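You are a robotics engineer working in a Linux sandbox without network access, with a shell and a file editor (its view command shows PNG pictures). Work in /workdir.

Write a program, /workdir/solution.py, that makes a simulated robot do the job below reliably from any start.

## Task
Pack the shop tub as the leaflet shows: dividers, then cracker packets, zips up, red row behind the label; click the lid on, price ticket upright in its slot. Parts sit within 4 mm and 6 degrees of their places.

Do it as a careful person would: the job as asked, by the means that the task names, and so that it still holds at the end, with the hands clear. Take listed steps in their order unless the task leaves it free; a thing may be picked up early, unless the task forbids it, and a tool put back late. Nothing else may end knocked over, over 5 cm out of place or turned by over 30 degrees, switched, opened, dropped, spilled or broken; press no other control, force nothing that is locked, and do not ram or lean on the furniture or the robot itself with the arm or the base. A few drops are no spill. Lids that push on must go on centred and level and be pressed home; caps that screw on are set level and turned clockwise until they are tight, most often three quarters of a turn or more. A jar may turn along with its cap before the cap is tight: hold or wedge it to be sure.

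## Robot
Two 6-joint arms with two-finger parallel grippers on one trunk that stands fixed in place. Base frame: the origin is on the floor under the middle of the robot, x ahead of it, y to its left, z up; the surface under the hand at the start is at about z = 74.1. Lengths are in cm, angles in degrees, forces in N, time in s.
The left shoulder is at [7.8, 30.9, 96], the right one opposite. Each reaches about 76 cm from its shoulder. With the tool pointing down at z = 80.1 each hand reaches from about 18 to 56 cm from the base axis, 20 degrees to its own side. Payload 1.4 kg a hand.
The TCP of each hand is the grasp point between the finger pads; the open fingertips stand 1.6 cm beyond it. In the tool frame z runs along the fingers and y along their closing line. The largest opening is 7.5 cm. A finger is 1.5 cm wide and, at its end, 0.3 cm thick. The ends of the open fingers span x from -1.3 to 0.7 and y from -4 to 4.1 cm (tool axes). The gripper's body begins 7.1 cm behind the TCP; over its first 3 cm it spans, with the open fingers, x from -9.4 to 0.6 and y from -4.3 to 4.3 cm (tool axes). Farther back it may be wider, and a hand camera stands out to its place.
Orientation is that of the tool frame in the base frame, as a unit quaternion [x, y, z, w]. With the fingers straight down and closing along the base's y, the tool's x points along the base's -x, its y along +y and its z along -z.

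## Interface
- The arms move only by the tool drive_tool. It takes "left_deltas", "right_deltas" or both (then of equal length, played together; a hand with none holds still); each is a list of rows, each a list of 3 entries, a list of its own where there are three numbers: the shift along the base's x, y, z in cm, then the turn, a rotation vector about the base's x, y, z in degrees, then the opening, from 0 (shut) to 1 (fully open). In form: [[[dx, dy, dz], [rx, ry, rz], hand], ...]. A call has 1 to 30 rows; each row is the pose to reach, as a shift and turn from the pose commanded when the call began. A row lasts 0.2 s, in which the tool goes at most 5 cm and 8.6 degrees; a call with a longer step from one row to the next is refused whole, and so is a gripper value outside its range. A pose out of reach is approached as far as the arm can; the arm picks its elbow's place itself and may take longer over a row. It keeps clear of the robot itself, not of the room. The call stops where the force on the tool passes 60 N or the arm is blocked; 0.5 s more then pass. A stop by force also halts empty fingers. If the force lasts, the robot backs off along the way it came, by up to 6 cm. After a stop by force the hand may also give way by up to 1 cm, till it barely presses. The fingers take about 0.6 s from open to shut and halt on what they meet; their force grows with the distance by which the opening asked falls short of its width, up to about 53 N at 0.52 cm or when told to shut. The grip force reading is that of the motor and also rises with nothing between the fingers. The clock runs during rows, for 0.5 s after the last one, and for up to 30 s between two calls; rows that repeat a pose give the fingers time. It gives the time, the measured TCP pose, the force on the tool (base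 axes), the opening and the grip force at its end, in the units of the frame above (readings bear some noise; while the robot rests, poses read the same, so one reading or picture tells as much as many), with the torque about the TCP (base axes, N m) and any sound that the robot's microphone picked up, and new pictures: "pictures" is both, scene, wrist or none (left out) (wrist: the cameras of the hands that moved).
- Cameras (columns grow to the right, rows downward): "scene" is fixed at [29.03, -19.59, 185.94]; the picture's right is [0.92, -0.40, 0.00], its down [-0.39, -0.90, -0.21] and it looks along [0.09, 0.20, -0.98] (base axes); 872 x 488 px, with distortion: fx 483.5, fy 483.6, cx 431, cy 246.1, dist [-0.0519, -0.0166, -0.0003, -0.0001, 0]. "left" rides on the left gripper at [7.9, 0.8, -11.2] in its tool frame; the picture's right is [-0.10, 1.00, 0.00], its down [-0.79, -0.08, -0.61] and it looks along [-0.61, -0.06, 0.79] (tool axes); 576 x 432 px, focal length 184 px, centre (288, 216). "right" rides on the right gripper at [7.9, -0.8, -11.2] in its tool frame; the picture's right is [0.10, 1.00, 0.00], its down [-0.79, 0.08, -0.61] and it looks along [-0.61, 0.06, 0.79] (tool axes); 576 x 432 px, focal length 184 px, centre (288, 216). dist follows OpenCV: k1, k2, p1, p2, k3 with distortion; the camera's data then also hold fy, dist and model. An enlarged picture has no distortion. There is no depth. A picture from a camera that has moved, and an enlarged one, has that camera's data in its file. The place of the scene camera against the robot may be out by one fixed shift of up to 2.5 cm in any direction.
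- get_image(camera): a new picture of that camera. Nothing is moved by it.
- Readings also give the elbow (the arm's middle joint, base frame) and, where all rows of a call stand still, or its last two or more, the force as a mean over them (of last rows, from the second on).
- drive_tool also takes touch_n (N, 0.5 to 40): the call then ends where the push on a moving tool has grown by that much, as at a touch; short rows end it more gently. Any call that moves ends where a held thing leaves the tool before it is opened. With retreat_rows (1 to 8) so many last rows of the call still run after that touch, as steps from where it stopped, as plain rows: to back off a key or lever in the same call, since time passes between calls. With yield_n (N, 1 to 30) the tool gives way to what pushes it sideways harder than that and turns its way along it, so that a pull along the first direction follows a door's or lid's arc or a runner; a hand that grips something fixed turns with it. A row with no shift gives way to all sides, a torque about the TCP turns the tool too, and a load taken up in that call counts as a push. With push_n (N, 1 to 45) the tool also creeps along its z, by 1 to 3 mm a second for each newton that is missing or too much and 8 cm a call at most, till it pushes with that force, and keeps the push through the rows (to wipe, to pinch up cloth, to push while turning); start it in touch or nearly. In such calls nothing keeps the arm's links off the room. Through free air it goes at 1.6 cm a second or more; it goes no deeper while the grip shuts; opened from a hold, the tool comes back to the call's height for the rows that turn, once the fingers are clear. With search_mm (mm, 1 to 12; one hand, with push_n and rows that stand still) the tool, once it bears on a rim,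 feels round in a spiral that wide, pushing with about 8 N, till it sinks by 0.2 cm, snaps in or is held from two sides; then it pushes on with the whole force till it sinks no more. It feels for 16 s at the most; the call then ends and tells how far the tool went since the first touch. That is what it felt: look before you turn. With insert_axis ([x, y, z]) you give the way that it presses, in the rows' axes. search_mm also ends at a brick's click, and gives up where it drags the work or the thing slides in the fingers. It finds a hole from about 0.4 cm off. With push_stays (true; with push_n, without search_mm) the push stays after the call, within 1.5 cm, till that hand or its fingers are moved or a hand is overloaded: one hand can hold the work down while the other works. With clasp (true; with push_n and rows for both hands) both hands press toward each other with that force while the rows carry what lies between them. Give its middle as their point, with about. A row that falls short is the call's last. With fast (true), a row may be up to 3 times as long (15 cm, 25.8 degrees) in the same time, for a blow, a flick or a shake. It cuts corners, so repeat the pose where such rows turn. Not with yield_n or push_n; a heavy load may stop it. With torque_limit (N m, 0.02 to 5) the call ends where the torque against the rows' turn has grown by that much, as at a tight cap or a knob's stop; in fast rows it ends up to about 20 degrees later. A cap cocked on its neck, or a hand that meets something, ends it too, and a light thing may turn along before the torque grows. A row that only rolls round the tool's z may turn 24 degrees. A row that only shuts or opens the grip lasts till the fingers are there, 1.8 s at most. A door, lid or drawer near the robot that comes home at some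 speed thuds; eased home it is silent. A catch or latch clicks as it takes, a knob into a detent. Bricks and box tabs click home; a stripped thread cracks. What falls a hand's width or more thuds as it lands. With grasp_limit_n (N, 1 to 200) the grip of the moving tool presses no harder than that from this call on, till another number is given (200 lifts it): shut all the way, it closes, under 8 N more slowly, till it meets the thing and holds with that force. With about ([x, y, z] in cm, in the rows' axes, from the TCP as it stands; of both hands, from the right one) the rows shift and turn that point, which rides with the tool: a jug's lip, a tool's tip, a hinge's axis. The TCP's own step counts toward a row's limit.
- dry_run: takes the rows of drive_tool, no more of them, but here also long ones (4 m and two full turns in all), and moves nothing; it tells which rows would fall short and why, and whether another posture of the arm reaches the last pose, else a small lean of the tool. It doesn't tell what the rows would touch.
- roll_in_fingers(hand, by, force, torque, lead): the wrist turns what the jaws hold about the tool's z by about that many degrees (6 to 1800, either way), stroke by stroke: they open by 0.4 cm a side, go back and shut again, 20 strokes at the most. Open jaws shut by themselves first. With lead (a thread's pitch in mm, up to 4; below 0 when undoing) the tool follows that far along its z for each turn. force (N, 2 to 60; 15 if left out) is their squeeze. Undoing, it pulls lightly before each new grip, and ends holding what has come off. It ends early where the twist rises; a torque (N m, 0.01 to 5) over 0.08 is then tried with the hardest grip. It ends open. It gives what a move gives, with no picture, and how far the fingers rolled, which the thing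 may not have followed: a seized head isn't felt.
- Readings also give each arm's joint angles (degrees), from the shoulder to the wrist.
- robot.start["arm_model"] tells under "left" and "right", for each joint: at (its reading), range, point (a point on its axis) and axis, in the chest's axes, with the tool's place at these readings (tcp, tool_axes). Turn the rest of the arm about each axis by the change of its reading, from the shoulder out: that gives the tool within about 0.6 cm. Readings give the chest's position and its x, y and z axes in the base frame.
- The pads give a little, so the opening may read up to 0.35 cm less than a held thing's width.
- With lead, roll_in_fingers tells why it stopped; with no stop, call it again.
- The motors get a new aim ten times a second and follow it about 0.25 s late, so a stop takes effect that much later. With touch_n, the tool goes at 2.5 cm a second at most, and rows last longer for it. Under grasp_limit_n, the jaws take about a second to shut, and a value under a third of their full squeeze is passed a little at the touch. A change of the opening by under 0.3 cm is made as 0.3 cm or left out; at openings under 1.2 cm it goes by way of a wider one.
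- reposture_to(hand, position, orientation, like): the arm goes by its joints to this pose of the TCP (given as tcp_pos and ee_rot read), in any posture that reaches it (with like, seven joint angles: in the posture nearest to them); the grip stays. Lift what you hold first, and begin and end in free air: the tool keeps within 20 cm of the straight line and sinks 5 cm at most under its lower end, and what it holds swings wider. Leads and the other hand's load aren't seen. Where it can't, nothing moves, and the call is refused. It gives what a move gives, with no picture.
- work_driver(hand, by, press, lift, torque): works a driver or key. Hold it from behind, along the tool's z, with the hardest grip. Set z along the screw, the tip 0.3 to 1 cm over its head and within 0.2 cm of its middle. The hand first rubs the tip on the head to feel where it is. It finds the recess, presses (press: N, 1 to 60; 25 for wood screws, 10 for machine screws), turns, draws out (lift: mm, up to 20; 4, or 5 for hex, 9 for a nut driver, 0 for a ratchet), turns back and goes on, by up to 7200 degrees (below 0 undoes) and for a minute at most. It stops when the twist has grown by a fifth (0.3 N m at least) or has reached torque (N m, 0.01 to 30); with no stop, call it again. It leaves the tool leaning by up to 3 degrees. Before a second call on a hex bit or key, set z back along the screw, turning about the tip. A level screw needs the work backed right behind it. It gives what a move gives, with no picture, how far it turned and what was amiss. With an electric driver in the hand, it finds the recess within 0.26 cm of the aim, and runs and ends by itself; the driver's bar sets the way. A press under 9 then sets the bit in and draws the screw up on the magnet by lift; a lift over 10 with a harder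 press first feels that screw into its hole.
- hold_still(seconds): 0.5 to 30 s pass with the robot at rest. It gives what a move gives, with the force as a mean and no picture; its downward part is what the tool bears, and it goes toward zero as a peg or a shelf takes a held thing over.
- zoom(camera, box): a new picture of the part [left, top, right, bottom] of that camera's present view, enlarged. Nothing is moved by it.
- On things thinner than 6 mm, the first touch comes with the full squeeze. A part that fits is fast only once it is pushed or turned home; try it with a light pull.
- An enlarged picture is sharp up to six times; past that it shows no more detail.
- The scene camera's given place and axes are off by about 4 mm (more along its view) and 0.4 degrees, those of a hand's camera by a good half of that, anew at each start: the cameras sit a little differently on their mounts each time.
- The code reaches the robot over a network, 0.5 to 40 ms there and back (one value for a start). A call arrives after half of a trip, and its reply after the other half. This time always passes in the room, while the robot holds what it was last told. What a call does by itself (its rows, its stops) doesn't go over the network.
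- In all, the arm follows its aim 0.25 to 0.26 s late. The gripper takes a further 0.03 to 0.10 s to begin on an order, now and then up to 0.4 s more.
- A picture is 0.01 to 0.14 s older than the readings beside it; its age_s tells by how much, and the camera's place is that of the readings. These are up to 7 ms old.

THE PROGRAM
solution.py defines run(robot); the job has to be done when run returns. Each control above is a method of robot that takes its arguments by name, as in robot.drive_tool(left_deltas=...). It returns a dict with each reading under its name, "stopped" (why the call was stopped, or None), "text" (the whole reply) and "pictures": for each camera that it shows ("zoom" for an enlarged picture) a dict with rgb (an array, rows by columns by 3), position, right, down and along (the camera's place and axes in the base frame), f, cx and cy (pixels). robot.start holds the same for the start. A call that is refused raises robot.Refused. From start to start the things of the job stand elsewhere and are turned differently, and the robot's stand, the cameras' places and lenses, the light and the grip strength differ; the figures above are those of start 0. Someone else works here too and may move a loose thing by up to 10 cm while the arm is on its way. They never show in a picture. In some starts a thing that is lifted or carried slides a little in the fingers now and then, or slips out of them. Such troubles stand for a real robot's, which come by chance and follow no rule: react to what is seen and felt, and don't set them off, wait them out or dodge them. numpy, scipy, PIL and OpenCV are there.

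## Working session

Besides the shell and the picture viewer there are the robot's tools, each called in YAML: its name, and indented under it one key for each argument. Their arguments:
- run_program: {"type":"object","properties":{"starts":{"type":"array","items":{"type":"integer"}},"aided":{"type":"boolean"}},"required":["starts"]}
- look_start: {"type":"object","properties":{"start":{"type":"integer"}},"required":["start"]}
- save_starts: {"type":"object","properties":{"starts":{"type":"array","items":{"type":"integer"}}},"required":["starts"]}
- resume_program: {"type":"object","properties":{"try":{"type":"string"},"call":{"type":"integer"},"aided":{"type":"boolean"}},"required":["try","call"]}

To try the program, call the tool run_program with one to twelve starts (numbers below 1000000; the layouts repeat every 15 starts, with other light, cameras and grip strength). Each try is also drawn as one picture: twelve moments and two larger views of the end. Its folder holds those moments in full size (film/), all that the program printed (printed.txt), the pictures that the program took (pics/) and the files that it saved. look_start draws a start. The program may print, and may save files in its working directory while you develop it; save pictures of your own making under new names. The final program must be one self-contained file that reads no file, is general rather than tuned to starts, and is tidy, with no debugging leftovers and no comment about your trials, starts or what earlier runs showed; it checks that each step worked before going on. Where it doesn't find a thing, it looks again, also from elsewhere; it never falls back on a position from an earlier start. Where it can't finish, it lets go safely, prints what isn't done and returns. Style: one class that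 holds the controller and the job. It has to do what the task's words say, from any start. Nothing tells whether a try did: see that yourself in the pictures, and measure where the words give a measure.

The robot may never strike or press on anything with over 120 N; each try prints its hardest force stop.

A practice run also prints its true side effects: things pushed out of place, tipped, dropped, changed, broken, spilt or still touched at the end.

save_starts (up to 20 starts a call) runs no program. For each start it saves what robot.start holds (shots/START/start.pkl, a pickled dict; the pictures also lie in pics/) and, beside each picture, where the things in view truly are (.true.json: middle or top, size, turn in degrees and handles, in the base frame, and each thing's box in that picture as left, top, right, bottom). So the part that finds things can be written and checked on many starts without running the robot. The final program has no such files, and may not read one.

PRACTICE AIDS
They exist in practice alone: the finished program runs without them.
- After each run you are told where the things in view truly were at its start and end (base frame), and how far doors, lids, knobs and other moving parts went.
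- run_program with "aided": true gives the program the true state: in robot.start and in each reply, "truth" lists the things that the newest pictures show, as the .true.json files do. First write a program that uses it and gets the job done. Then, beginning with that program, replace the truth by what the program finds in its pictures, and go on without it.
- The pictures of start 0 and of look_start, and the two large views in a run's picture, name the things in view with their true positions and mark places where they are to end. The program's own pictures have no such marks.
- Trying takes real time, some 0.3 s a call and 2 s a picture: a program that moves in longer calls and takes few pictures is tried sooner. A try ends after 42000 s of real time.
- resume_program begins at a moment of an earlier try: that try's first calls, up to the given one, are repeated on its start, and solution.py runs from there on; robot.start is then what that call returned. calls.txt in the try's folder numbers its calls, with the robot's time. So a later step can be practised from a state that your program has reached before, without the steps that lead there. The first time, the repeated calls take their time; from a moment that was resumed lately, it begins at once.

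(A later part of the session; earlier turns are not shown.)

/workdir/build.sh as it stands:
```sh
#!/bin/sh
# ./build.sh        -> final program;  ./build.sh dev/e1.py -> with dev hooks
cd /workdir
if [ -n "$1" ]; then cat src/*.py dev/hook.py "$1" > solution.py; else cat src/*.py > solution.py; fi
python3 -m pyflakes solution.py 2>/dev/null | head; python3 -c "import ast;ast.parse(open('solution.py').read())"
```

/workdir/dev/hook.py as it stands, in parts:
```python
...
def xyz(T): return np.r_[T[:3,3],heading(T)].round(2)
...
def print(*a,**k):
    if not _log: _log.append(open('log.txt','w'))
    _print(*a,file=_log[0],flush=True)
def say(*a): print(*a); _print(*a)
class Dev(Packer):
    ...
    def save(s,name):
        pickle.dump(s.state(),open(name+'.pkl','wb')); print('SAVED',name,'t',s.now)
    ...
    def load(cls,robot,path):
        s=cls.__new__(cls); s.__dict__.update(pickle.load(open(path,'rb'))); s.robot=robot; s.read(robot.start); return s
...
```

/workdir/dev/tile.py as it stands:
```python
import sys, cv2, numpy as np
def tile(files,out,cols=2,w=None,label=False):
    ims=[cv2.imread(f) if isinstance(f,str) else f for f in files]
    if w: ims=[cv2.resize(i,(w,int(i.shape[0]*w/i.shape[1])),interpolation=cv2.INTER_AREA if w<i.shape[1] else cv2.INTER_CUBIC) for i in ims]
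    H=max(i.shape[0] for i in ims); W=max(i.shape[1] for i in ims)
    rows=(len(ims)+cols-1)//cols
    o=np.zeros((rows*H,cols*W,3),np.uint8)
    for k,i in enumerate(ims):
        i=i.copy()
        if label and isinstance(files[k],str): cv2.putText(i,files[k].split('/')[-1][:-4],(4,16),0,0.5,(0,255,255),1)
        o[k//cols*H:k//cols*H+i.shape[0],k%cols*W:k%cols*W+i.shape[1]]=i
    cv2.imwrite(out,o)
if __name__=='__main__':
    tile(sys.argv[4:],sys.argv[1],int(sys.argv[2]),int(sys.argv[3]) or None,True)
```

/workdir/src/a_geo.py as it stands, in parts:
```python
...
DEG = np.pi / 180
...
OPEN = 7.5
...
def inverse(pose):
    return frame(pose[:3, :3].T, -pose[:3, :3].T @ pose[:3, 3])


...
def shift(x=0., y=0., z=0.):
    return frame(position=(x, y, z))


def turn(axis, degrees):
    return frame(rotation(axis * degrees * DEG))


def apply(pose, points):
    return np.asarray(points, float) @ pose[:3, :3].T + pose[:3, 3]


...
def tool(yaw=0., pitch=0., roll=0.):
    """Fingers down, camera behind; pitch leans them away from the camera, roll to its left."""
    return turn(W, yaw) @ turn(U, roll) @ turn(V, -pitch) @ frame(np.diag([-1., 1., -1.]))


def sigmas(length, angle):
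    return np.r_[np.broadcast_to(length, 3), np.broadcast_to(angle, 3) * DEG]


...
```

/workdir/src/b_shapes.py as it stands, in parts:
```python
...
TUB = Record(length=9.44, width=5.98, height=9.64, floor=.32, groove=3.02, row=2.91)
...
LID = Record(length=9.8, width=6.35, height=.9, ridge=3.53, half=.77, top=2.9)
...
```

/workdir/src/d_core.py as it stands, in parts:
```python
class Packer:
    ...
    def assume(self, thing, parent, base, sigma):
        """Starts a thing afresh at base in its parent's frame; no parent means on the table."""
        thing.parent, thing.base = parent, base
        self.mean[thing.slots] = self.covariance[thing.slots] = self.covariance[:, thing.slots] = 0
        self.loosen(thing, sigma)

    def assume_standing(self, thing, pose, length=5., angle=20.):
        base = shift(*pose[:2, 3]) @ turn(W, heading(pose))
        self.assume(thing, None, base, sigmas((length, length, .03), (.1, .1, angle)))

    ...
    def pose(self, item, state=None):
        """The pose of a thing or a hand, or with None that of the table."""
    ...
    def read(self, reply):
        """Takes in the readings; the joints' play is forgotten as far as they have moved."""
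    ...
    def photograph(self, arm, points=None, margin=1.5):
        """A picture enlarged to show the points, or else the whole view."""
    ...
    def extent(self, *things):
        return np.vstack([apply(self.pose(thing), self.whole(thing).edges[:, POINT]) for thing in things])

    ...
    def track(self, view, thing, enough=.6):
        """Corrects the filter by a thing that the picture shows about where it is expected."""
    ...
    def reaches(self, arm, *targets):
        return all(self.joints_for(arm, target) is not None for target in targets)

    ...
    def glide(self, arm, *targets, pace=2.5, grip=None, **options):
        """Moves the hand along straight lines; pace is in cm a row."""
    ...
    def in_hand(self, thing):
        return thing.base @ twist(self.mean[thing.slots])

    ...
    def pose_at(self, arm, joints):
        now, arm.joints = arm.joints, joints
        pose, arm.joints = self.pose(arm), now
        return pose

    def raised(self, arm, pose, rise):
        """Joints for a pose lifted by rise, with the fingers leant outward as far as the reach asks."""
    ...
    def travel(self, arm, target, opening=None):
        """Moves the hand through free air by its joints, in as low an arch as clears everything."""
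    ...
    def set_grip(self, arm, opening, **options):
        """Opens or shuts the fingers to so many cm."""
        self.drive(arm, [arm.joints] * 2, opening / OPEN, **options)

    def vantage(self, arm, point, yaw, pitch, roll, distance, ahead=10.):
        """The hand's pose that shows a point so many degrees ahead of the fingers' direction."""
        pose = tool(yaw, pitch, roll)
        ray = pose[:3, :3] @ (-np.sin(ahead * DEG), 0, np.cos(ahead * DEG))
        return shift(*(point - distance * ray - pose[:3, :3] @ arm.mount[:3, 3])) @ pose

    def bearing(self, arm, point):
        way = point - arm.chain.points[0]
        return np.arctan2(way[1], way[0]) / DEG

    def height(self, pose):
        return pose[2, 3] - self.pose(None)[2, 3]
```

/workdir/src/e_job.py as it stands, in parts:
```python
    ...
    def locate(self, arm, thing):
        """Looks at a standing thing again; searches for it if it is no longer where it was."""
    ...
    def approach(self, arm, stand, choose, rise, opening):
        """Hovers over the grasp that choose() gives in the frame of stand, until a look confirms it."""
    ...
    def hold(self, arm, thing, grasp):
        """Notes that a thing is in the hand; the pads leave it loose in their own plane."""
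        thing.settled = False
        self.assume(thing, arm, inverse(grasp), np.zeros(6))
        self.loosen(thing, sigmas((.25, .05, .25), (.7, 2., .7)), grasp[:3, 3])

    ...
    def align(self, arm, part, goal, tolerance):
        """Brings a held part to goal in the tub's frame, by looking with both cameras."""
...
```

resume_program:
  try: "010_start0"
  call: 176

```text
start 0: the program ran to its end; ended at 371 s after 111 calls; force stops 0; side effects: none; picture: runs/013_start0/film.png
truly, at the start (base frame, cm): shop tub middle [52.2, 3.5, 78.8], turned -78.0 degrees; red cracker packet middle [49.8, -26.6, 78.8], turned -62.0 degrees; red cracker packet middle [55.0, -16.4, 78.8], turned -62.0 degrees; red cracker packet middle [48.8, -34.6, 78.8], turned -62.0 degrees; orange cracker packet middle [42.7, -22.9, 78.8], turned -62.0 degrees; orange cracker packet middle [61.1, -28.1, 78.8], turned -62.0 degrees; orange cracker packet middle [53.9, -24.4, 78.8], turned -62.0 degrees; green cracker packet middle [50.9, -18.6, 78.8], turned -62.0 degrees; green cracker packet middle [45.7, -28.7, 78.8], turned -62.0 degrees; green cracker packet middle [57.0, -30.3, 78.8], turned -62.0 degrees; white cracker packet middle [58.0, -22.3, 78.8], turned -62.0 degrees; white cracker packet middle [46.8, -20.8, 78.8], turned -62.0 degrees; white cracker packet middle [52.9, -32.4, 78.8], turned -62.0 degrees; short divider middle [42.7, 33.9, 77.2], turned -127.0 degrees; short divider middle [44.6, 32.5, 77.2], turned -127.0 degrees; long divider middle [46.5, 31.0, 77.2], turned -127.0 degrees
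truly, at the end (base frame, cm): shop tub middle [37.7, -0.8, 78.8], turned -90.0 degrees; red cracker packet middle [33.6, -0.7, 78.6], turned 90.0 degrees; red cracker packet middle [33.5, -6.6, 78.6], turned 90.0 degrees; red cracker packet middle [33.5, 5.2, 78.6], turned 90.0 degrees; orange cracker packet middle [36.1, 5.2, 78.6], turned 90.0 degrees; orange cracker packet middle [61.1, -28.1, 78.8], turned -62.0 degrees; orange cracker packet middle [53.9, -24.4, 78.8], turned -62.0 degrees; green cracker packet middle [50.9, -18.6, 78.8], turned -62.0 degrees; green cracker packet middle [45.7, -28.7, 78.8], turned -62.0 degrees; green cracker packet middle [57.0, -30.2, 78.8], turned -62.0 degrees; white cracker packet middle [58.1, -22.3, 78.8], turned -62.0 degrees; white cracker packet middle [46.8, -20.8, 78.8], turned -62.0 degrees; white cracker packet middle [52.9, -32.4, 78.8], turned -62.0 degrees; short divider middle [37.6, -3.7, 77.0], turned -180.0 degrees; short divider middle [37.7, 2.2, 77.0], turned -180.0 degrees; long divider middle [40.5, -0.7, 77.0], turned 89.0 degrees
2 0.07 None
98
4 0.12 None
107
9 0.07 None
116
0 0.12 None
125
real 180 s
```

```bash
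cd /workdir; R=runs/013_start0; python3 dev/tile.py dev/a.png 3 576 $R/v08[7-9].png $R/v09[0-2].png $R/v118.png $R/v119.png $R/v125.png; grep -E 'miss|FAIL' $R/log.txt | cut -c1-140
```

```text
miss [-0.18 -0.19 -0.24  0.31  0.47 -0.11]
miss [ 0.13  0.03  0.13 -0.03 -0.07  0.01]
miss [ 0.05 -0.11  0.3  -0.24 -0.11 -0.05]
miss [ 0.1  -0.04  0.08 -0.06 -0.09  0.07]
miss [-0.02  0.03  0.05 -0.1   0.09 -0.03]
miss [-0.13 -0.28  0.16 -0.19  0.2  -0.19]
miss [-0.   -0.04  0.05 -0.06 -0.14 -0.11]
miss [-0.11  0.09  0.07  0.15  0.31  0.23]
miss [ 0.14 -0.12  0.35 -0.28 -0.12 -0.34]
miss [ 0.02  0.03 -0.16  0.07 -0.05  0.23]
miss [ 0.1   0.06 -0.04  0.02  0.19 -0.23]
miss [ 0.1   0.08  0.28 -0.11 -0.19  0.19]
```

View /workdir/dev/a.png

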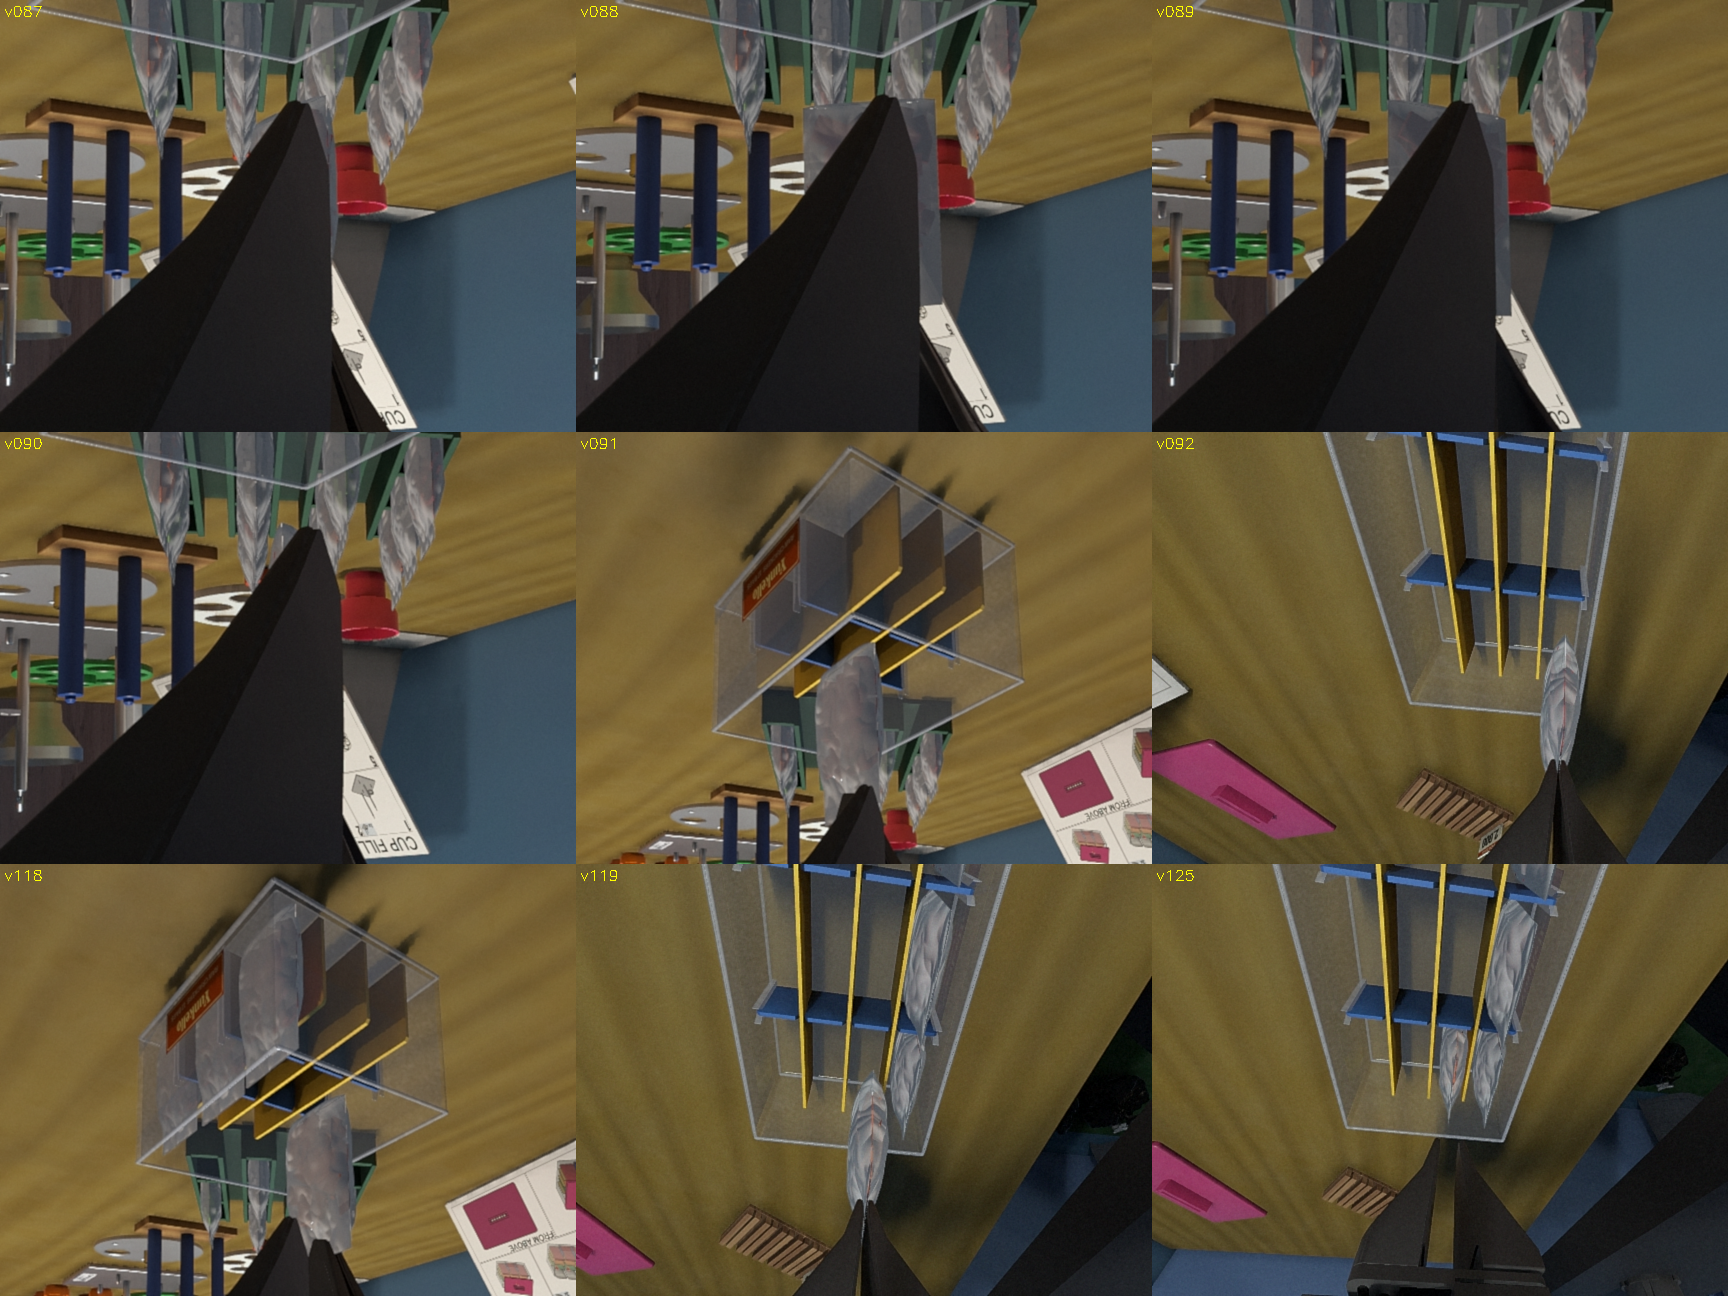

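```bash
cd /workdir; tail -1 runs/013_start0/calls.txt; cat > dev/e1.py <<'EOF'
def experiment(robot):
    s=Dev.load(robot,'/workdir/runs/010_start0/long2.pkl')
    for p in s.shorts+s.longs+s.packets: p.settled=False
    a=s.left; lid=s.lid
    s.travel(s.right,shift(29,-26,102)@tool(45,50),OPEN)
    # ticket from both sides
    tk=apply(s.pose(s.ticket),(0,0,2.5))
    for yaw,pitch in ((-37,35),(100,25)):
        T=s.vantage(a,tk,yaw,pitch,0,24,18)
        if s.reaches(a,T): s.travel(a,T,OPEN); s.photograph(a,s.extent(s.ticket),3); s.locate(a,s.rack)
    def finger(tip,tilt,yaw=-90):
        b=s.bearing(a,tip); R=turn(W,b)@turn(V,-tilt)@tool(yaw,15)
        return shift(*(tip-1.6*R[:3,2]))@R
    def spot():
        c=s.pose(lid)[:3,3]; b=s.bearing(a,c)*DEG; r=np.array([np.cos(b),np.sin(b),0])
        return c-3.3*r+LID.height*W,r
    tip,r=spot(); tilt=next(t for t in range(10,60,5) if s.reaches(a,finger(tip,t),finger(tip+5*W,t))); say('tilt',tilt)
    s.travel(a,finger(tip+5*W,tilt),0.); s.locate(a,lid); tip,r=spot()
    s.glide(a,finger(tip+1.5*W,tilt)); s.glide(a,finger(tip-1*W,tilt),touch_n=5)
    say('touch',s.height(s.pose(a)@shift(z=1.6)),a.force)
    for k in range(2):
        T=s.pose(a); s.glide(a,shift(*(-7.3*r))@T,pace=.8,push_n=5,insert_axis=[0,0,-1]); say('drag',s.height(s.pose(a)@shift(z=1.6)),a.force)
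        s.assume_standing(lid,shift(*(-7.3*r))@s.pose(lid),1.5,8); e=xyz(s.pose(lid)); s.track(s.photograph(a,s.extent(lid)),lid); say(e,xyz(s.pose(lid)))
    s.glide(a,shift(z=5)@s.pose(a)); s.locate(a,lid); s.save('dragged')
    g=shift(z=LID.height+1.9)@tool(0,15)
    roll=next(r for r in (0,3,-3,6,-6,9,-9,12,-12) if s.reaches(a,s.pose(lid)@shift(z=LID.height+4)@tool(0,15,r))); say('roll',roll)
    gr=s.approach(a,lid,lambda: shift(z=LID.height+1.9)@tool(0,15,roll),5.,3.4)
    s.glide(a,shift(z=2.5)@s.pose(lid)@gr); s.glide(a,s.pose(lid)@gr,touch_n=12); s.set_grip(a,0,grasp_limit_n=200); s.hold(a,lid,g); say('w',a.width)
    up=s.pose(a); s.glide(a,shift(z=2)@up,s.pose_at(a,s.raised(a,up,8.)),pace=1.5)
    s.travel(a,s.pose(s.tub)@shift(z=TUB.height+8)@turn(U,-25)@g); s.photograph(s.right,s.extent(lid))
    s.travel(a,s.pose(s.tub)@shift(z=TUB.height+2)@g)
    s.align(a,lid,shift(z=TUB.height+2),sigmas((.1,.1,.4),(1,1,1)))
    s.glide(a,s.pose(s.tub)@shift(z=TUB.height+.5)@inverse(s.in_hand(lid)))
    s.align(a,lid,shift(z=TUB.height+.5),sigmas((.07,.07,.3),(1,1,.6)))
    s.glide(a,s.pose(s.tub)@shift(z=TUB.height-1.2)@inverse(s.in_hand(lid)),touch_n=6,pace=.3)
    s.align(a,lid,shift(z=TUB.height),np.ones(6)*9); s.save('on')
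    for n in (12,25,40):
        rr=robot.drive_tool(left_deltas=[[[0,0,0],[0,0,0],0]]*10,push_n=n,insert_axis=[0,0,-1],pictures='none'); s.read(rr)
        say(n,s.height(s.pose(lid)),a.force,rr['stopped'],{k:v for k,v in rr.items() if not k.startswith(('left','right','chest','text','pict'))})
        s.align(a,lid,shift(z=TUB.height),np.ones(6)*9)
    print(rr['text'])
    s.set_grip(a,3.); P=inverse(s.pose(s.tub))@s.pose(lid); s.assume(lid,s.tub,P,sigmas(.3,2)); s.glide(a,shift(z=7)@s.pose(a))
    s.align(a,lid,shift(z=TUB.height),np.ones(6)*9); s.save('end'); say(s.n)
EOF
./build.sh dev/e1.py
```

```text
287 371.4 s zoom
```

resume_program:
  try: "010_start0"
  call: 176

```text
start 0: the program ran to its end; ended at 269 s after 30 calls; force stops 0; side effects: shop lid is still touched; picture: runs/014_start0/film.png
truly, at the start (base frame, cm): shop tub middle [52.2, 3.5, 78.8], turned -78.0 degrees; red cracker packet middle [49.8, -26.6, 78.8], turned -62.0 degrees; red cracker packet middle [55.0, -16.4, 78.8], turned -62.0 degrees; red cracker packet middle [48.8, -34.6, 78.8], turned -62.0 degrees; orange cracker packet middle [42.7, -22.9, 78.8], turned -62.0 degrees; orange cracker packet middle [61.1, -28.1, 78.8], turned -62.0 degrees; orange cracker packet middle [53.9, -24.4, 78.8], turned -62.0 degrees; green cracker packet middle [50.9, -18.6, 78.8], turned -62.0 degrees; green cracker packet middle [45.7, -28.7, 78.8], turned -62.0 degrees; green cracker packet middle [57.0, -30.3, 78.8], turned -62.0 degrees; white cracker packet middle [58.0, -22.3, 78.8], turned -62.0 degrees; white cracker packet middle [46.8, -20.8, 78.8], turned -62.0 degrees; white cracker packet middle [52.9, -32.4, 78.8], turned -62.0 degrees; short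 divider middle [42.7, 33.9, 77.2], turned -127.0 degrees; short divider middle [44.6, 32.5, 77.2], turned -127.0 degrees; long divider middle [46.5, 31.0, 77.2], turned -127.0 degrees
truly, at the end (base frame, cm): shop tub middle [37.7, -0.8, 78.8], turned -90.0 degrees; red cracker packet middle [49.8, -26.6, 78.8], turned -62.0 degrees; red cracker packet middle [55.0, -16.4, 78.8], turned -62.0 degrees; red cracker packet middle [48.8, -34.6, 78.8], turned -62.0 degrees; orange cracker packet middle [42.7, -22.9, 78.8], turned -62.0 degrees; orange cracker packet middle [61.1, -28.1, 78.8], turned -62.0 degrees; orange cracker packet middle [53.9, -24.4, 78.8], turned -62.0 degrees; green cracker packet middle [50.9, -18.6, 78.8], turned -62.0 degrees; green cracker packet middle [45.7, -28.7, 78.8], turned -62.0 degrees; green cracker packet middle [57.0, -30.3, 78.8], turned -62.0 degrees; white cracker packet middle [58.0, -22.3, 78.8], turned -62.0 degrees; white cracker packet middle [46.8, -20.8, 78.8], turned -62.0 degrees; white cracker packet middle [52.9, -32.4, 78.8], turned -62.0 degrees; short divider middle [37.6, -3.7, 77.0], turned -180.0 degrees; short divider middle [37.7, 2.2, 77.0], turned -180.0 degrees; long divider middle [40.5, -0.7, 77.0], turned 89.0 degrees
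tilt 30
touch 1.3250251118839174 [1.5 0.4 0.5]
drag 1.0173960335591943 [2.2 0.4 4. ]
[ 68.33  33.13  74.07 -70.66] [ 70.75  33.69  74.07 -70.16]
drag 0.9811999024759359 [2.7 0.3 5.2]
[ 63.46  33.32  74.07 -70.16] [ 64.41  33.64  74.06 -60.43]
roll 9
w 1.47
Traceback (most recent call last):
  File "solution.py", line 1017, in run
    try: experiment(robot)
         ~~~~~~~~~~^^^^^^^
  File "solution.py", line 1049, in experiment
    s.travel(a,s.pose(s.tub)@shift(z=TUB.height+8)@turn(U,-25)@g); s.photograph(s.right,s.extent(lid))
    ~~~~~~~~^^^^^^^^^^^^^^^^^^^^^^^^^^^^^^^^^^^^^^^^^^^^^^^^^^^^^
  File "solution.py", line 729, in travel
    raise Setback('a place is out of the %s arm\'s reach' % arm.name)
<run_path>.Setback: a place is out of the left arm's reach

real 39 s
```

```bash
cd /workdir && ls && cat build.sh && wc -l src/*.py dev/*.py && cat src/a_geo.py src/b_shapes.py
```

```text
build.sh
dev
pics
runs
shots
solution.py
src
start0
#!/bin/sh
# ./build.sh        -> final program;  ./build.sh dev/e1.py -> with dev hooks
cd /workdir
if [ -n "$1" ]; then cat src/*.py dev/hook.py "$1" > solution.py; else cat src/*.py > solution.py; fi
python3 -m pyflakes solution.py 2>/dev/null | head; python3 -c "import ast;ast.parse(open('solution.py').read())"
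  122 src/a_geo.py
  134 src/b_shapes.py
  160 src/c_vision.py
  350 src/d_core.py
  181 src/e_job.py
    8 src/z_end.py
   33 dev/ba.py
   32 dev/ba2.py
   43 dev/e1.py
   64 dev/hook.py
   30 dev/lay.py
   87 dev/lib0.py
   22 dev/meas.py
   10 dev/pat.py
   31 dev/reach.py
   20 dev/sheet.py
   18 dev/t.py
   20 dev/t2.py
   14 dev/tile.py
  149 dev/vis0.py
 1528 total
"""Packs the shop tub: dividers, cracker packets, lid and price ticket.

Every thing is an edge model that is fitted to the hand cameras' pictures. One Kalman filter holds
the places of the things together with the arms' hidden errors, so each look also calibrates the
arm that took it. Lengths are in cm at the things' nominal size; their common scale is estimated.
"""
from types import SimpleNamespace as Record

import cv2
import numpy as np
from scipy.ndimage import gaussian_filter1d

U, V, W = np.eye(3)
ZERO = np.zeros(3)
DEG = np.pi / 180
ORIGIN = np.array([45., 0., 74.])
JOINTS = [0, 1, 3, 4, 5, 6]
OPEN = 7.5


# ---------------------------------------------------------------- geometry

def frame(rotation=np.eye(3), position=ZERO):
    pose = np.eye(4)
    pose[:3, :3], pose[:3, 3] = rotation, position
    return pose


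def inverse(pose):
    return frame(pose[:3, :3].T, -pose[:3, :3].T @ pose[:3, 3])


def rotation(vector):
    return cv2.Rodrigues(np.asarray(vector, float))[0]


def turn_vector(matrix):
    sine = (matrix - matrix.T)[[2, 0, 1], [1, 2, 0]] / 2
    if np.trace(matrix) < 2.9:
        return cv2.Rodrigues(np.ascontiguousarray(matrix))[0].ravel()
    return sine * (1 + sine @ sine / 6)


def twist(six):
    return frame(rotation(six[3:]), six[:3])


def untwist(pose):
    return np.r_[pose[:3, 3], turn_vector(pose[:3, :3])]


def shift(x=0., y=0., z=0.):
    return frame(position=(x, y, z))


def turn(axis, degrees):
    return frame(rotation(axis * degrees * DEG))


def apply(pose, points):
    return np.asarray(points, float) @ pose[:3, :3].T + pose[:3, 3]


def heading(pose):
    return np.arctan2(pose[1, 0], pose[0, 0]) / DEG


def blend(start, end, part):
    six = untwist(inverse(start) @ end)
    return start @ twist(six * part)


def from_quaternion(q):
    q = np.array(q, float) / np.linalg.norm(q)
    sine = np.linalg.norm(q[:3])
    return rotation(q[:3] / max(sine, 1e-9) * 2 * np.arctan2(sine, q[3]))


def tool(yaw=0., pitch=0., roll=0.):
    """Fingers down, camera behind; pitch leans them away from the camera, roll to its left."""
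    return turn(W, yaw) @ turn(U, roll) @ turn(V, -pitch) @ frame(np.diag([-1., 1., -1.]))


def sigmas(length, angle):
    return np.r_[np.broadcast_to(length, 3), np.broadcast_to(angle, 3) * DEG]


def box_points(box):
    """A lattice over a box that is given as three (low, high) pairs."""
    axes = [np.linspace(low, high, 2 + int((high - low) / 2.5)) for low, high in box]
    return np.stack(np.meshgrid(*axes), -1).reshape(-1, 3)


def forward(chain, joints, jacobian=False):
    pose, axes, points = np.eye(4), [], []
    for axis, point, angle in zip(chain.axes, chain.points, (joints - chain.zero) * DEG):
        axes.append(pose[:3, :3] @ axis)
        points.append(pose[:3, :3] @ point + pose[:3, 3])
        about = rotation(axis * angle)
        pose = pose @ frame(about, point - about @ point)
    pose = pose @ chain.tool
    if not jacobian:
        return pose
    return pose, np.vstack([np.cross(axes, pose[:3, 3] - points).T, np.transpose(axes)])


def solve_joints(chain, target, joints, limits):
    """The joints nearest to the target pose, and the miss in cm."""
    weight = np.array([1, 1, 1, 20, 20, 20.])
    for _ in range(40):
        pose, jacobian = forward(chain, joints, True)
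        miss = weight * np.r_[target[:3, 3] - pose[:3, 3], turn_vector(target[:3, :3] @ pose[:3, :3].T)]
        if np.linalg.norm(miss) < .003:
            break
        jacobian = jacobian * weight[:, None]
        step = np.linalg.solve(jacobian.T @ jacobian + .3 * np.eye(6), jacobian.T @ miss) / DEG
        moved = np.clip(joints + step * min(1, 25 / np.abs(step).max()), *limits.T)
        if np.abs(moved - joints).max() < .002:
            break
        joints = moved
    return joints, np.linalg.norm(miss)


# ---------------------------------------------------------------- edge models
# A thing's axes: u along its length, v across (the tub's label faces -v), w up from its foot.

TINTS = {'green': (-1, 1, 0), 'blue': (-1, 0, 1), 'yellow': (.7, .5, -1), 'red': (1, -1, 0),
         'pale': (-.2, .2, 1), 'bright': (.33, .34, .33), 'pink': (.7, -1.3, .6)}
TINT_MIX = np.array(list(TINTS.values()), np.float32)
POINT, ALONG, FACE, OTHER = (slice(k, k + 3) for k in (0, 3, 6, 9))
TINT, BAR, WEIGHT, RADIUS = range(12, 16)

TUB = Record(length=9.44, width=5.98, height=9.64, floor=.32, groove=3.02, row=2.91)
PLATE = Record(long=9.085, short=5.615, height=5.3, half=.1)
PACKET = Record(width=2.7, half=1.01, height=8.48)
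TRAY = Record(pitch=6.85, row=4.81, foot=.585, height=3.44)
RACK = Record(pitch=2.5, foot=.585, height=1.73, length=4.13)
TICKET = Record(width=2.92, half=.1, height=4.83)
LID = Record(length=9.8, width=6.35, height=.9, ridge=3.53, half=.77, top=2.9)


def edge(start, end, face, tint, other=ZERO, bar=0., weight=1., radius=0., step=.5):
    """Samples of an edge whose tint falls toward face; with other, only where it is an outline."""
    start, end = np.array(start, float), np.array(end, float)
    length = np.linalg.norm(end - start)
    count = max(1, round(length / step))
    points = start + (end - start) * ((np.arange(count) + .5) / count)[:, None]
    rest = np.r_[(end - start) / length, face, other, list(TINTS).index(tint), bar, weight, radius]
    return np.c_[points, np.tile(rest, (count, 1))]


def model(edges=(), blocks=()):
    """Edge samples, and the solid blocks (u0, u1, v0, v1, w0, w1) that hide what lies behind."""
    blocks = np.sort(np.array(blocks, float).reshape(-1, 3, 2), axis=2)
    return Record(edges=np.vstack([np.zeros((0, 16)), *edges]), blocks=blocks)


def placed(shape, pose):
    edges = shape.edges.copy()
    edges[:, POINT] = apply(pose, edges[:, POINT])
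    for part in (ALONG, FACE, OTHER):
        edges[:, part] = edges[:, part] @ pose[:3, :3].T
    return model([edges], apply(pose, shape.blocks.transpose(0, 2, 1)).transpose(0, 2, 1))


def joined(*shapes):
    return model([shape.edges for shape in shapes], np.vstack([shape.blocks for shape in shapes]))


def plate_model(length, height, tint, tops, bottoms, notches=()):
    half, edges = PLATE.half, []
    for side in (-1, 1):
        v = side * half
        edges += [edge((a, 0, height), (b, 0, height), side * V, tint, radius=.085) for a, b in tops]
        edges += [edge((a, v, 0), (b, v, 0), -W, tint, side * V, weight=.6) for a, b in bottoms]
        for end in (-1, 1):
            edges.append(edge((end * length, v, .5), (end * length, v, height - .5), end * U, tint, side * V, step=.3))
            edges += [edge((u - end * .15, v, low), (u - end * .15, v, high), end * U, tint, side * V, weight=.5)
                      for u, low, high in notches]
    return model(edges, [(-length, length, -half, half, 0, height)])


def long_model():
    return plate_model(PLATE.long, PLATE.height, 'yellow', [(-8.7, 8.7)], [(-8.6, -3.6), (-2.4, 2.4), (3.6, 8.6)],
                       [(u, .5, 2.5) for u in (-TUB.groove, TUB.groove)])


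def short_model():
    return plate_model(PLATE.short, PLATE.height, 'blue', [(-5.3, -3.4), (-2.4, -.5), (.5, 2.4), (3.4, 5.3)],
                       [(-5.2, 5.2)], [(u, 2.9, 4.8) for u in (-TUB.row, 0, TUB.row)])


def ticket_model():
    return plate_model(TICKET.width, TICKET.height, 'pale', [(-2.7, 2.7)], [(-2.7, 2.7)])


def rack_model():
    edges, blocks = [], []
    for slot in range(-3, 3):
        for side in (-1, 1):
            near, far = (slot * RACK.pitch + side * v for v in (.165, .853))
            blocks.append((-RACK.length, RACK.length, near, far, 0, RACK.height))
            edges += [edge((-3.8, v, RACK.height), (3.8, v, RACK.height), face, 'bright', weight=.3, step=.9)
                      for v, face in ((near, -side * V), (far, side * V))]
    return model(edges, blocks)


def tray_model():
    length, outer, inner, top, edges, blocks = 10.42, 1.617, 1.139, TRAY.height, [], []
    for row in range(4):
        v = (row - 1.5) * TRAY.row
        for side in (-1, 1):
            edges.append(edge((-length, v + side * outer, top), (length, v + side * outer, top), side * V, 'green',
                              step=.7))
            edges += [edge((u - 2.9, v + side * inner, top), (u + 2.9, v + side * inner, top), -side * V, 'green',
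                           step=.7) for u in (-TRAY.pitch, 0, TRAY.pitch)]
            edges += [edge((side * u, v - 1, top), (side * u, v + 1, top), side * face, 'green')
                      for u, face in ((3.08, -U), (3.70, U), (9.82, -U), (length, U))]
            blocks += [(-length, length, v + side * inner, v + side * outer, 0, top),
                       (side * 9.82, side * length, v - outer, v + outer, 0, top)]
    return model(edges, blocks)


def packet_model():
    width, half, height = PACKET.width, PACKET.half, PACKET.height
    return model([], [(-width, width, -half, half, 0, 6.4), (-width, width, -.5, .5, 6.4, height)])


def tub_model():
    length, width, edges = 9.33, 5.845, []
    for side in (-1, 1):
        for w, weight in ((9.546, 1.), (.15, .5)):
            edges.append(edge((-9, side * width, w), (9, side * width, w), V, 'pale', bar=.2, weight=weight))
            edges.append(edge((side * length, -5.5, w), (side * length, 5.5, w), U, 'pale', bar=.2, weight=weight))
        edges.append(edge((side * 4.18, -6, 1.2), (side * 4.18, -6, 3.5), side * U, 'red', step=.3))
        edges.append(edge((-3.9, -6, 2.35 + side * 1.45), (3.9, -6, 2.35 + side * 1.45), side * W, 'red'))
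    return model(edges, [(-4.1, 4.1, -5.97, -5.87, 1., 3.7)])


def lid_model():
    radius, edges = .35, []
    length, width = LID.length - radius, LID.width - radius
    for side in (-1, 1):
        for w, face in ((LID.height - radius, W), (radius, -W)):
            edges.append(edge((-9, side * width, w), (9, side * width, w), side * V, 'pink', face, radius=radius))
            edges.append(edge((side * length, -5.6, w), (side * length, 5.6, w), side * U, 'pink', face, radius=radius))
    return model(edges, [(-LID.ridge, LID.ridge, -LID.half, LID.half, LID.height, LID.top)])


def hand_model(opening):
    levels = [(1.7, .4, -1.6, .45), (.4, -.9, -2.7, .7), (-.9, -2.4, -3.9, 1.25), (-2.4, -4, -5.2, 1.8),
              (-4, -5.6, -6.5, 2.4)]
    blocks = [(back, .75, side * (opening / 2 - .05), side * (opening / 2 + thick), low, high)
              for low, high, back, thick in levels for side in (-1, 1)]
    return model([], blocks + [(-9.4, .8, -5.5, 5.5, -20, -5.6)])
```

```bash
cd /workdir && cat src/c_vision.py
```

```text
# ---------------------------------------------------------------- fitting models to pictures

def project(view, points):
    return view.focal * points[..., :2] / np.maximum(points[..., 2:], .5) + view.centre


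def hidden(points, eye, blocks):
    rays = eye - points
    rays[np.abs(rays) < 1e-6] = 1e-6
    enter = (blocks[None, :, :, 0] + .03 - points[:, None]) / rays[:, None]
    leave = (blocks[None, :, :, 1] - .03 - points[:, None]) / rays[:, None]
    near, far = np.minimum(enter, leave).max(2), np.maximum(enter, leave).min(2)
    return ((far > near) & (far > 0) & (near < 1)).any(1)


def showing(edges, blocks, pose):
    """The samples that their own thing does not hide; pose is the thing's in the camera's frame."""
    eye = inverse(pose)[:3, 3]
    rays = eye - edges[:, POINT]
    edges = edges[(rays * edges[:, FACE]).sum(1) * (rays * edges[:, OTHER]).sum(1) <= 0]
    return edges[~hidden(edges[:, POINT], eye, blocks)]


def bulge(edges, scale):
    """How many px a rounded or thin edge shows beside its middle line; blur widens the thinnest."""
    return np.hypot(edges[:, RADIUS] * scale, .9 * (edges[:, RADIUS] > 0))


def outline(view, edges, pose):
    """Where samples lie in the picture, the way in which their tint rises, and their px per cm."""
    points = apply(pose, edges[:, POINT])
    spot = project(view, points)
    along, inward = ((project(view, points + .01 * way @ pose[:3, :3].T) - spot) * 100
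                     for way in (edges[:, ALONG], -edges[:, FACE] - edges[:, OTHER]))
    stretch = np.linalg.norm(along, axis=-1) + 1e-9
    normal = along[..., ::-1] * (-1, 1) / stretch[..., None]
    normal *= np.where((inward * normal).sum(-1) < 0, -1, 1)[..., None]
    scale = view.focal / np.maximum(points[..., 2], .5)
    return spot - normal * bulge(edges, scale)[:, None], normal, scale, stretch


def visible(view, shape, pose):
    edges = showing(shape.edges, shape.blocks, pose)
    spot, _, scale, stretch = outline(view, edges, pose)
    inside = ((spot > 4) & (spot < np.array(view.rgb.shape[1::-1]) - 5)).all(1)
    edges = edges[inside & (scale < view.focal / 2) & (stretch > .2 * scale)]
    for cover, blocks in view.covers:
        back = inverse(cover)
        edges = edges[~hidden(apply(back @ pose, edges[:, POINT]), back[:3, 3], blocks)]
    return edges


def match(view, edges, pose, reach):
    """For each sample the best edge across it within reach px: its place, normal and quality."""
    spot, normal, scale, stretch = outline(view, edges, pose)
    across = np.arange(-reach - 6, reach + 6.1, .5)
    along = np.linspace(-.2, .2, 5) * stretch[:, None]
    grid = (spot[:, None, None] + across[:, None] * normal[:, None, None]
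            + along[:, :, None, None] * (normal[:, ::-1] * (1, -1))[:, None, None])
    grid = grid.astype(np.float32).reshape(len(spot), -1, 2)
    strips = cv2.remap(view.rgb, grid[..., 0], grid[..., 1], cv2.INTER_LINEAR, borderMode=cv2.BORDER_REPLICATE)
    strips = strips.reshape(len(spot), 5, len(across), 3).mean(1)
    profile = np.einsum('noc,nc->no', strips, TINT_MIX[edges[:, TINT].astype(int)])
    answer = gaussian_filter1d(profile, 2., axis=1, order=1) * 5
    bars = edges[:, BAR] > 0
    if bars.any():
        smooth = gaussian_filter1d(profile[bars], 2., axis=1)
        flank = np.round(np.clip(1.6 * edges[bars, BAR] * scale[bars], 3, 9) + 1).astype(int)[:, None]
        low, high = (np.take_along_axis(smooth, np.clip(np.arange(len(across)) + way * flank, 0, len(across) - 1), 1)
                     for way in (-1, 1))
        answer[bars] = smooth - (low + high) / 2 - np.abs(high - low) / 4
    peak = (answer > np.roll(answer, 1, 1)) & (answer >= np.roll(answer, -1, 1)) & (np.abs(across) <= reach)
    merit = peak * np.maximum(answer, 0) ** .7 * np.exp(-.7 * (across / reach) ** 2)
    rows, best = np.arange(len(spot)), np.clip(merit.argmax(1), 1, len(across) - 2)
    before, top, after = (answer[rows, best + k] for k in (-1, 0, 1))
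    offset = across[best] + .25 * np.clip((before - after) / np.minimum(before - 2 * top + after, -1e-6), -1, 1)
    quality = (merit[rows, best] > 0) * np.clip((top - 2) / 8, 0, 1) * edges[:, WEIGHT]
    return spot + offset[:, None] * normal, normal, quality


def linearise(view, edges, pose, spots, normal):
    """How far the spots lie from the samples in px, and how a twist of the pose changes that."""
    points = apply(pose, edges[:, POINT])
    scale = view.focal / np.maximum(points[:, 2], .5)
    slope = np.c_[normal, -(normal * points[:, :2]).sum(1) / points[:, 2]] * scale[:, None] @ pose[:3, :3]
    miss = ((spots - project(view, points)) * normal).sum(1) + bulge(edges, scale)
    return miss, np.c_[slope, np.cross(edges[:, POINT], slope)], scale


def fit(view, shape, expected, spread, pose=None, reach=None):
    """Fits a model near its expected pose; score is the share of its visible edges that agree."""
    pose = expected if pose is None else pose
    prior = np.linalg.inv(spread + 1e-9 * np.eye(6))
    edges = visible(view, shape, pose)
    if reach is None and len(edges):
        _, slope, _ = linearise(view, edges, pose, *outline(view, edges, pose)[:2])
        reach = np.clip(2.5 * np.sqrt(((slope @ spread) * slope).sum(1).mean()), 4, 26)
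    while len(edges) > 5:
        spots, normal, quality = match(view, edges, pose, round(reach))
        width = max(.5, reach / 3)
        for _ in range(5):
            miss, slope, scale = linearise(view, edges, pose, spots, normal)
            weight = quality / (1 + (miss / width) ** 2) ** 2 / (width ** 2 + (.015 * scale) ** 2) / 6
            information, pull = slope.T @ (slope * weight[:, None]), slope.T @ (weight * miss)
            step = np.linalg.solve(information + prior, pull - prior @ untwist(inverse(expected) @ pose))
            pose = pose @ twist(step)
        if reach < 2.5:
            agreed = (quality * (np.abs(miss) < np.maximum(1.2, .05 * scale))).sum()
            away = untwist(inverse(expected) @ pose)
            return Record(pose=pose, information=information, pull=pull - information @ step, agreed=agreed,
                          score=agreed / edges[:, WEIGHT].sum(), surprise=away @ prior @ away)
        reach *= .68
        edges = visible(view, shape, pose)
    return Record(pose=pose, information=np.zeros((6, 6)), pull=np.zeros(6), agreed=0., score=0., surprise=0.)


def direction_maps(view, tint, slack):
    """For 16 directions: how clearly the tint rises that way near each px, less mere clutter."""
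    plane = cv2.GaussianBlur(view.rgb @ TINT_MIX[tint], (0, 0), 1.)
    gx, gy = (cv2.Sobel(plane, cv2.CV_32F, *way, ksize=3) / 8 for way in ((1, 0), (0, 1)))
    strength = np.clip((np.hypot(gx, gy) - .8) / 3, 0, 1)
    angle = np.arctan2(gy, gx)
    disc = cv2.getStructuringElement(cv2.MORPH_ELLIPSE, (2 * slack + 1, 2 * slack + 1))
    maps = np.array([cv2.GaussianBlur(cv2.dilate(strength * (np.cos(angle - k * np.pi / 8) > .95), disc), (0, 0),
                                      slack / 2) for k in range(16)])
    return maps - .7 * maps.mean(0)


def search(view, shape, poses, places, slack, count):
    """The likeliest of the poses (in the camera's frame) when moved to each of the places."""
    maps, found = {}, []
    size = np.array(view.rgb.shape[1::-1])
    for pose in poses:
        edges = showing(shape.edges, shape.blocks, frame(pose[:3, :3], pose[:3, 3] + places.mean(0)))
        edges = edges[np.linspace(0, len(edges) - 1, min(len(edges), 130)).astype(int)]
        points = apply(pose, edges[:, POINT]) + places[:, None]
        spot = project(view, points)
        along, inward = (project(view, points + .01 * way @ pose[:3, :3].T) - spot
                         for way in (edges[:, ALONG], -edges[:, FACE] - edges[:, OTHER]))
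        side = np.sign(inward[..., 1] * along[..., 0] - inward[..., 0] * along[..., 1])
        way = np.round(np.arctan2(side * along[..., 0], -side * along[..., 1]) * 8 / np.pi).astype(int) % 16
        inside = ((spot >= 0) & (spot < size - 1)).all(-1) & (points[..., 2] > 2)
        column, row = np.clip(spot + .5, 0, size - 1).astype(int).transpose(2, 0, 1)
        total = np.zeros(len(places))
        for tint in np.unique(edges[:, TINT]).astype(int):
            if tint not in maps:
                maps[tint] = direction_maps(view, tint, slack)
            own = edges[:, TINT] == tint
            total += (maps[tint][way[:, own], row[:, own], column[:, own]] * inside[:, own]) @ edges[own, WEIGHT]
        total /= edges[:, WEIGHT].sum()
        found += [(total[k], frame(pose[:3, :3], pose[:3, 3] + places[k])) for k in np.argsort(-total)[:3 * count]]
    best = []
    for _, pose in sorted(found, key=lambda item: -item[0]):
        if all(np.linalg.norm(untwist(inverse(pose) @ other) / sigmas(1.8, 12)) > 1 for other in best):
            best.append(pose)
            if len(best) == count:
                break
    return best
```

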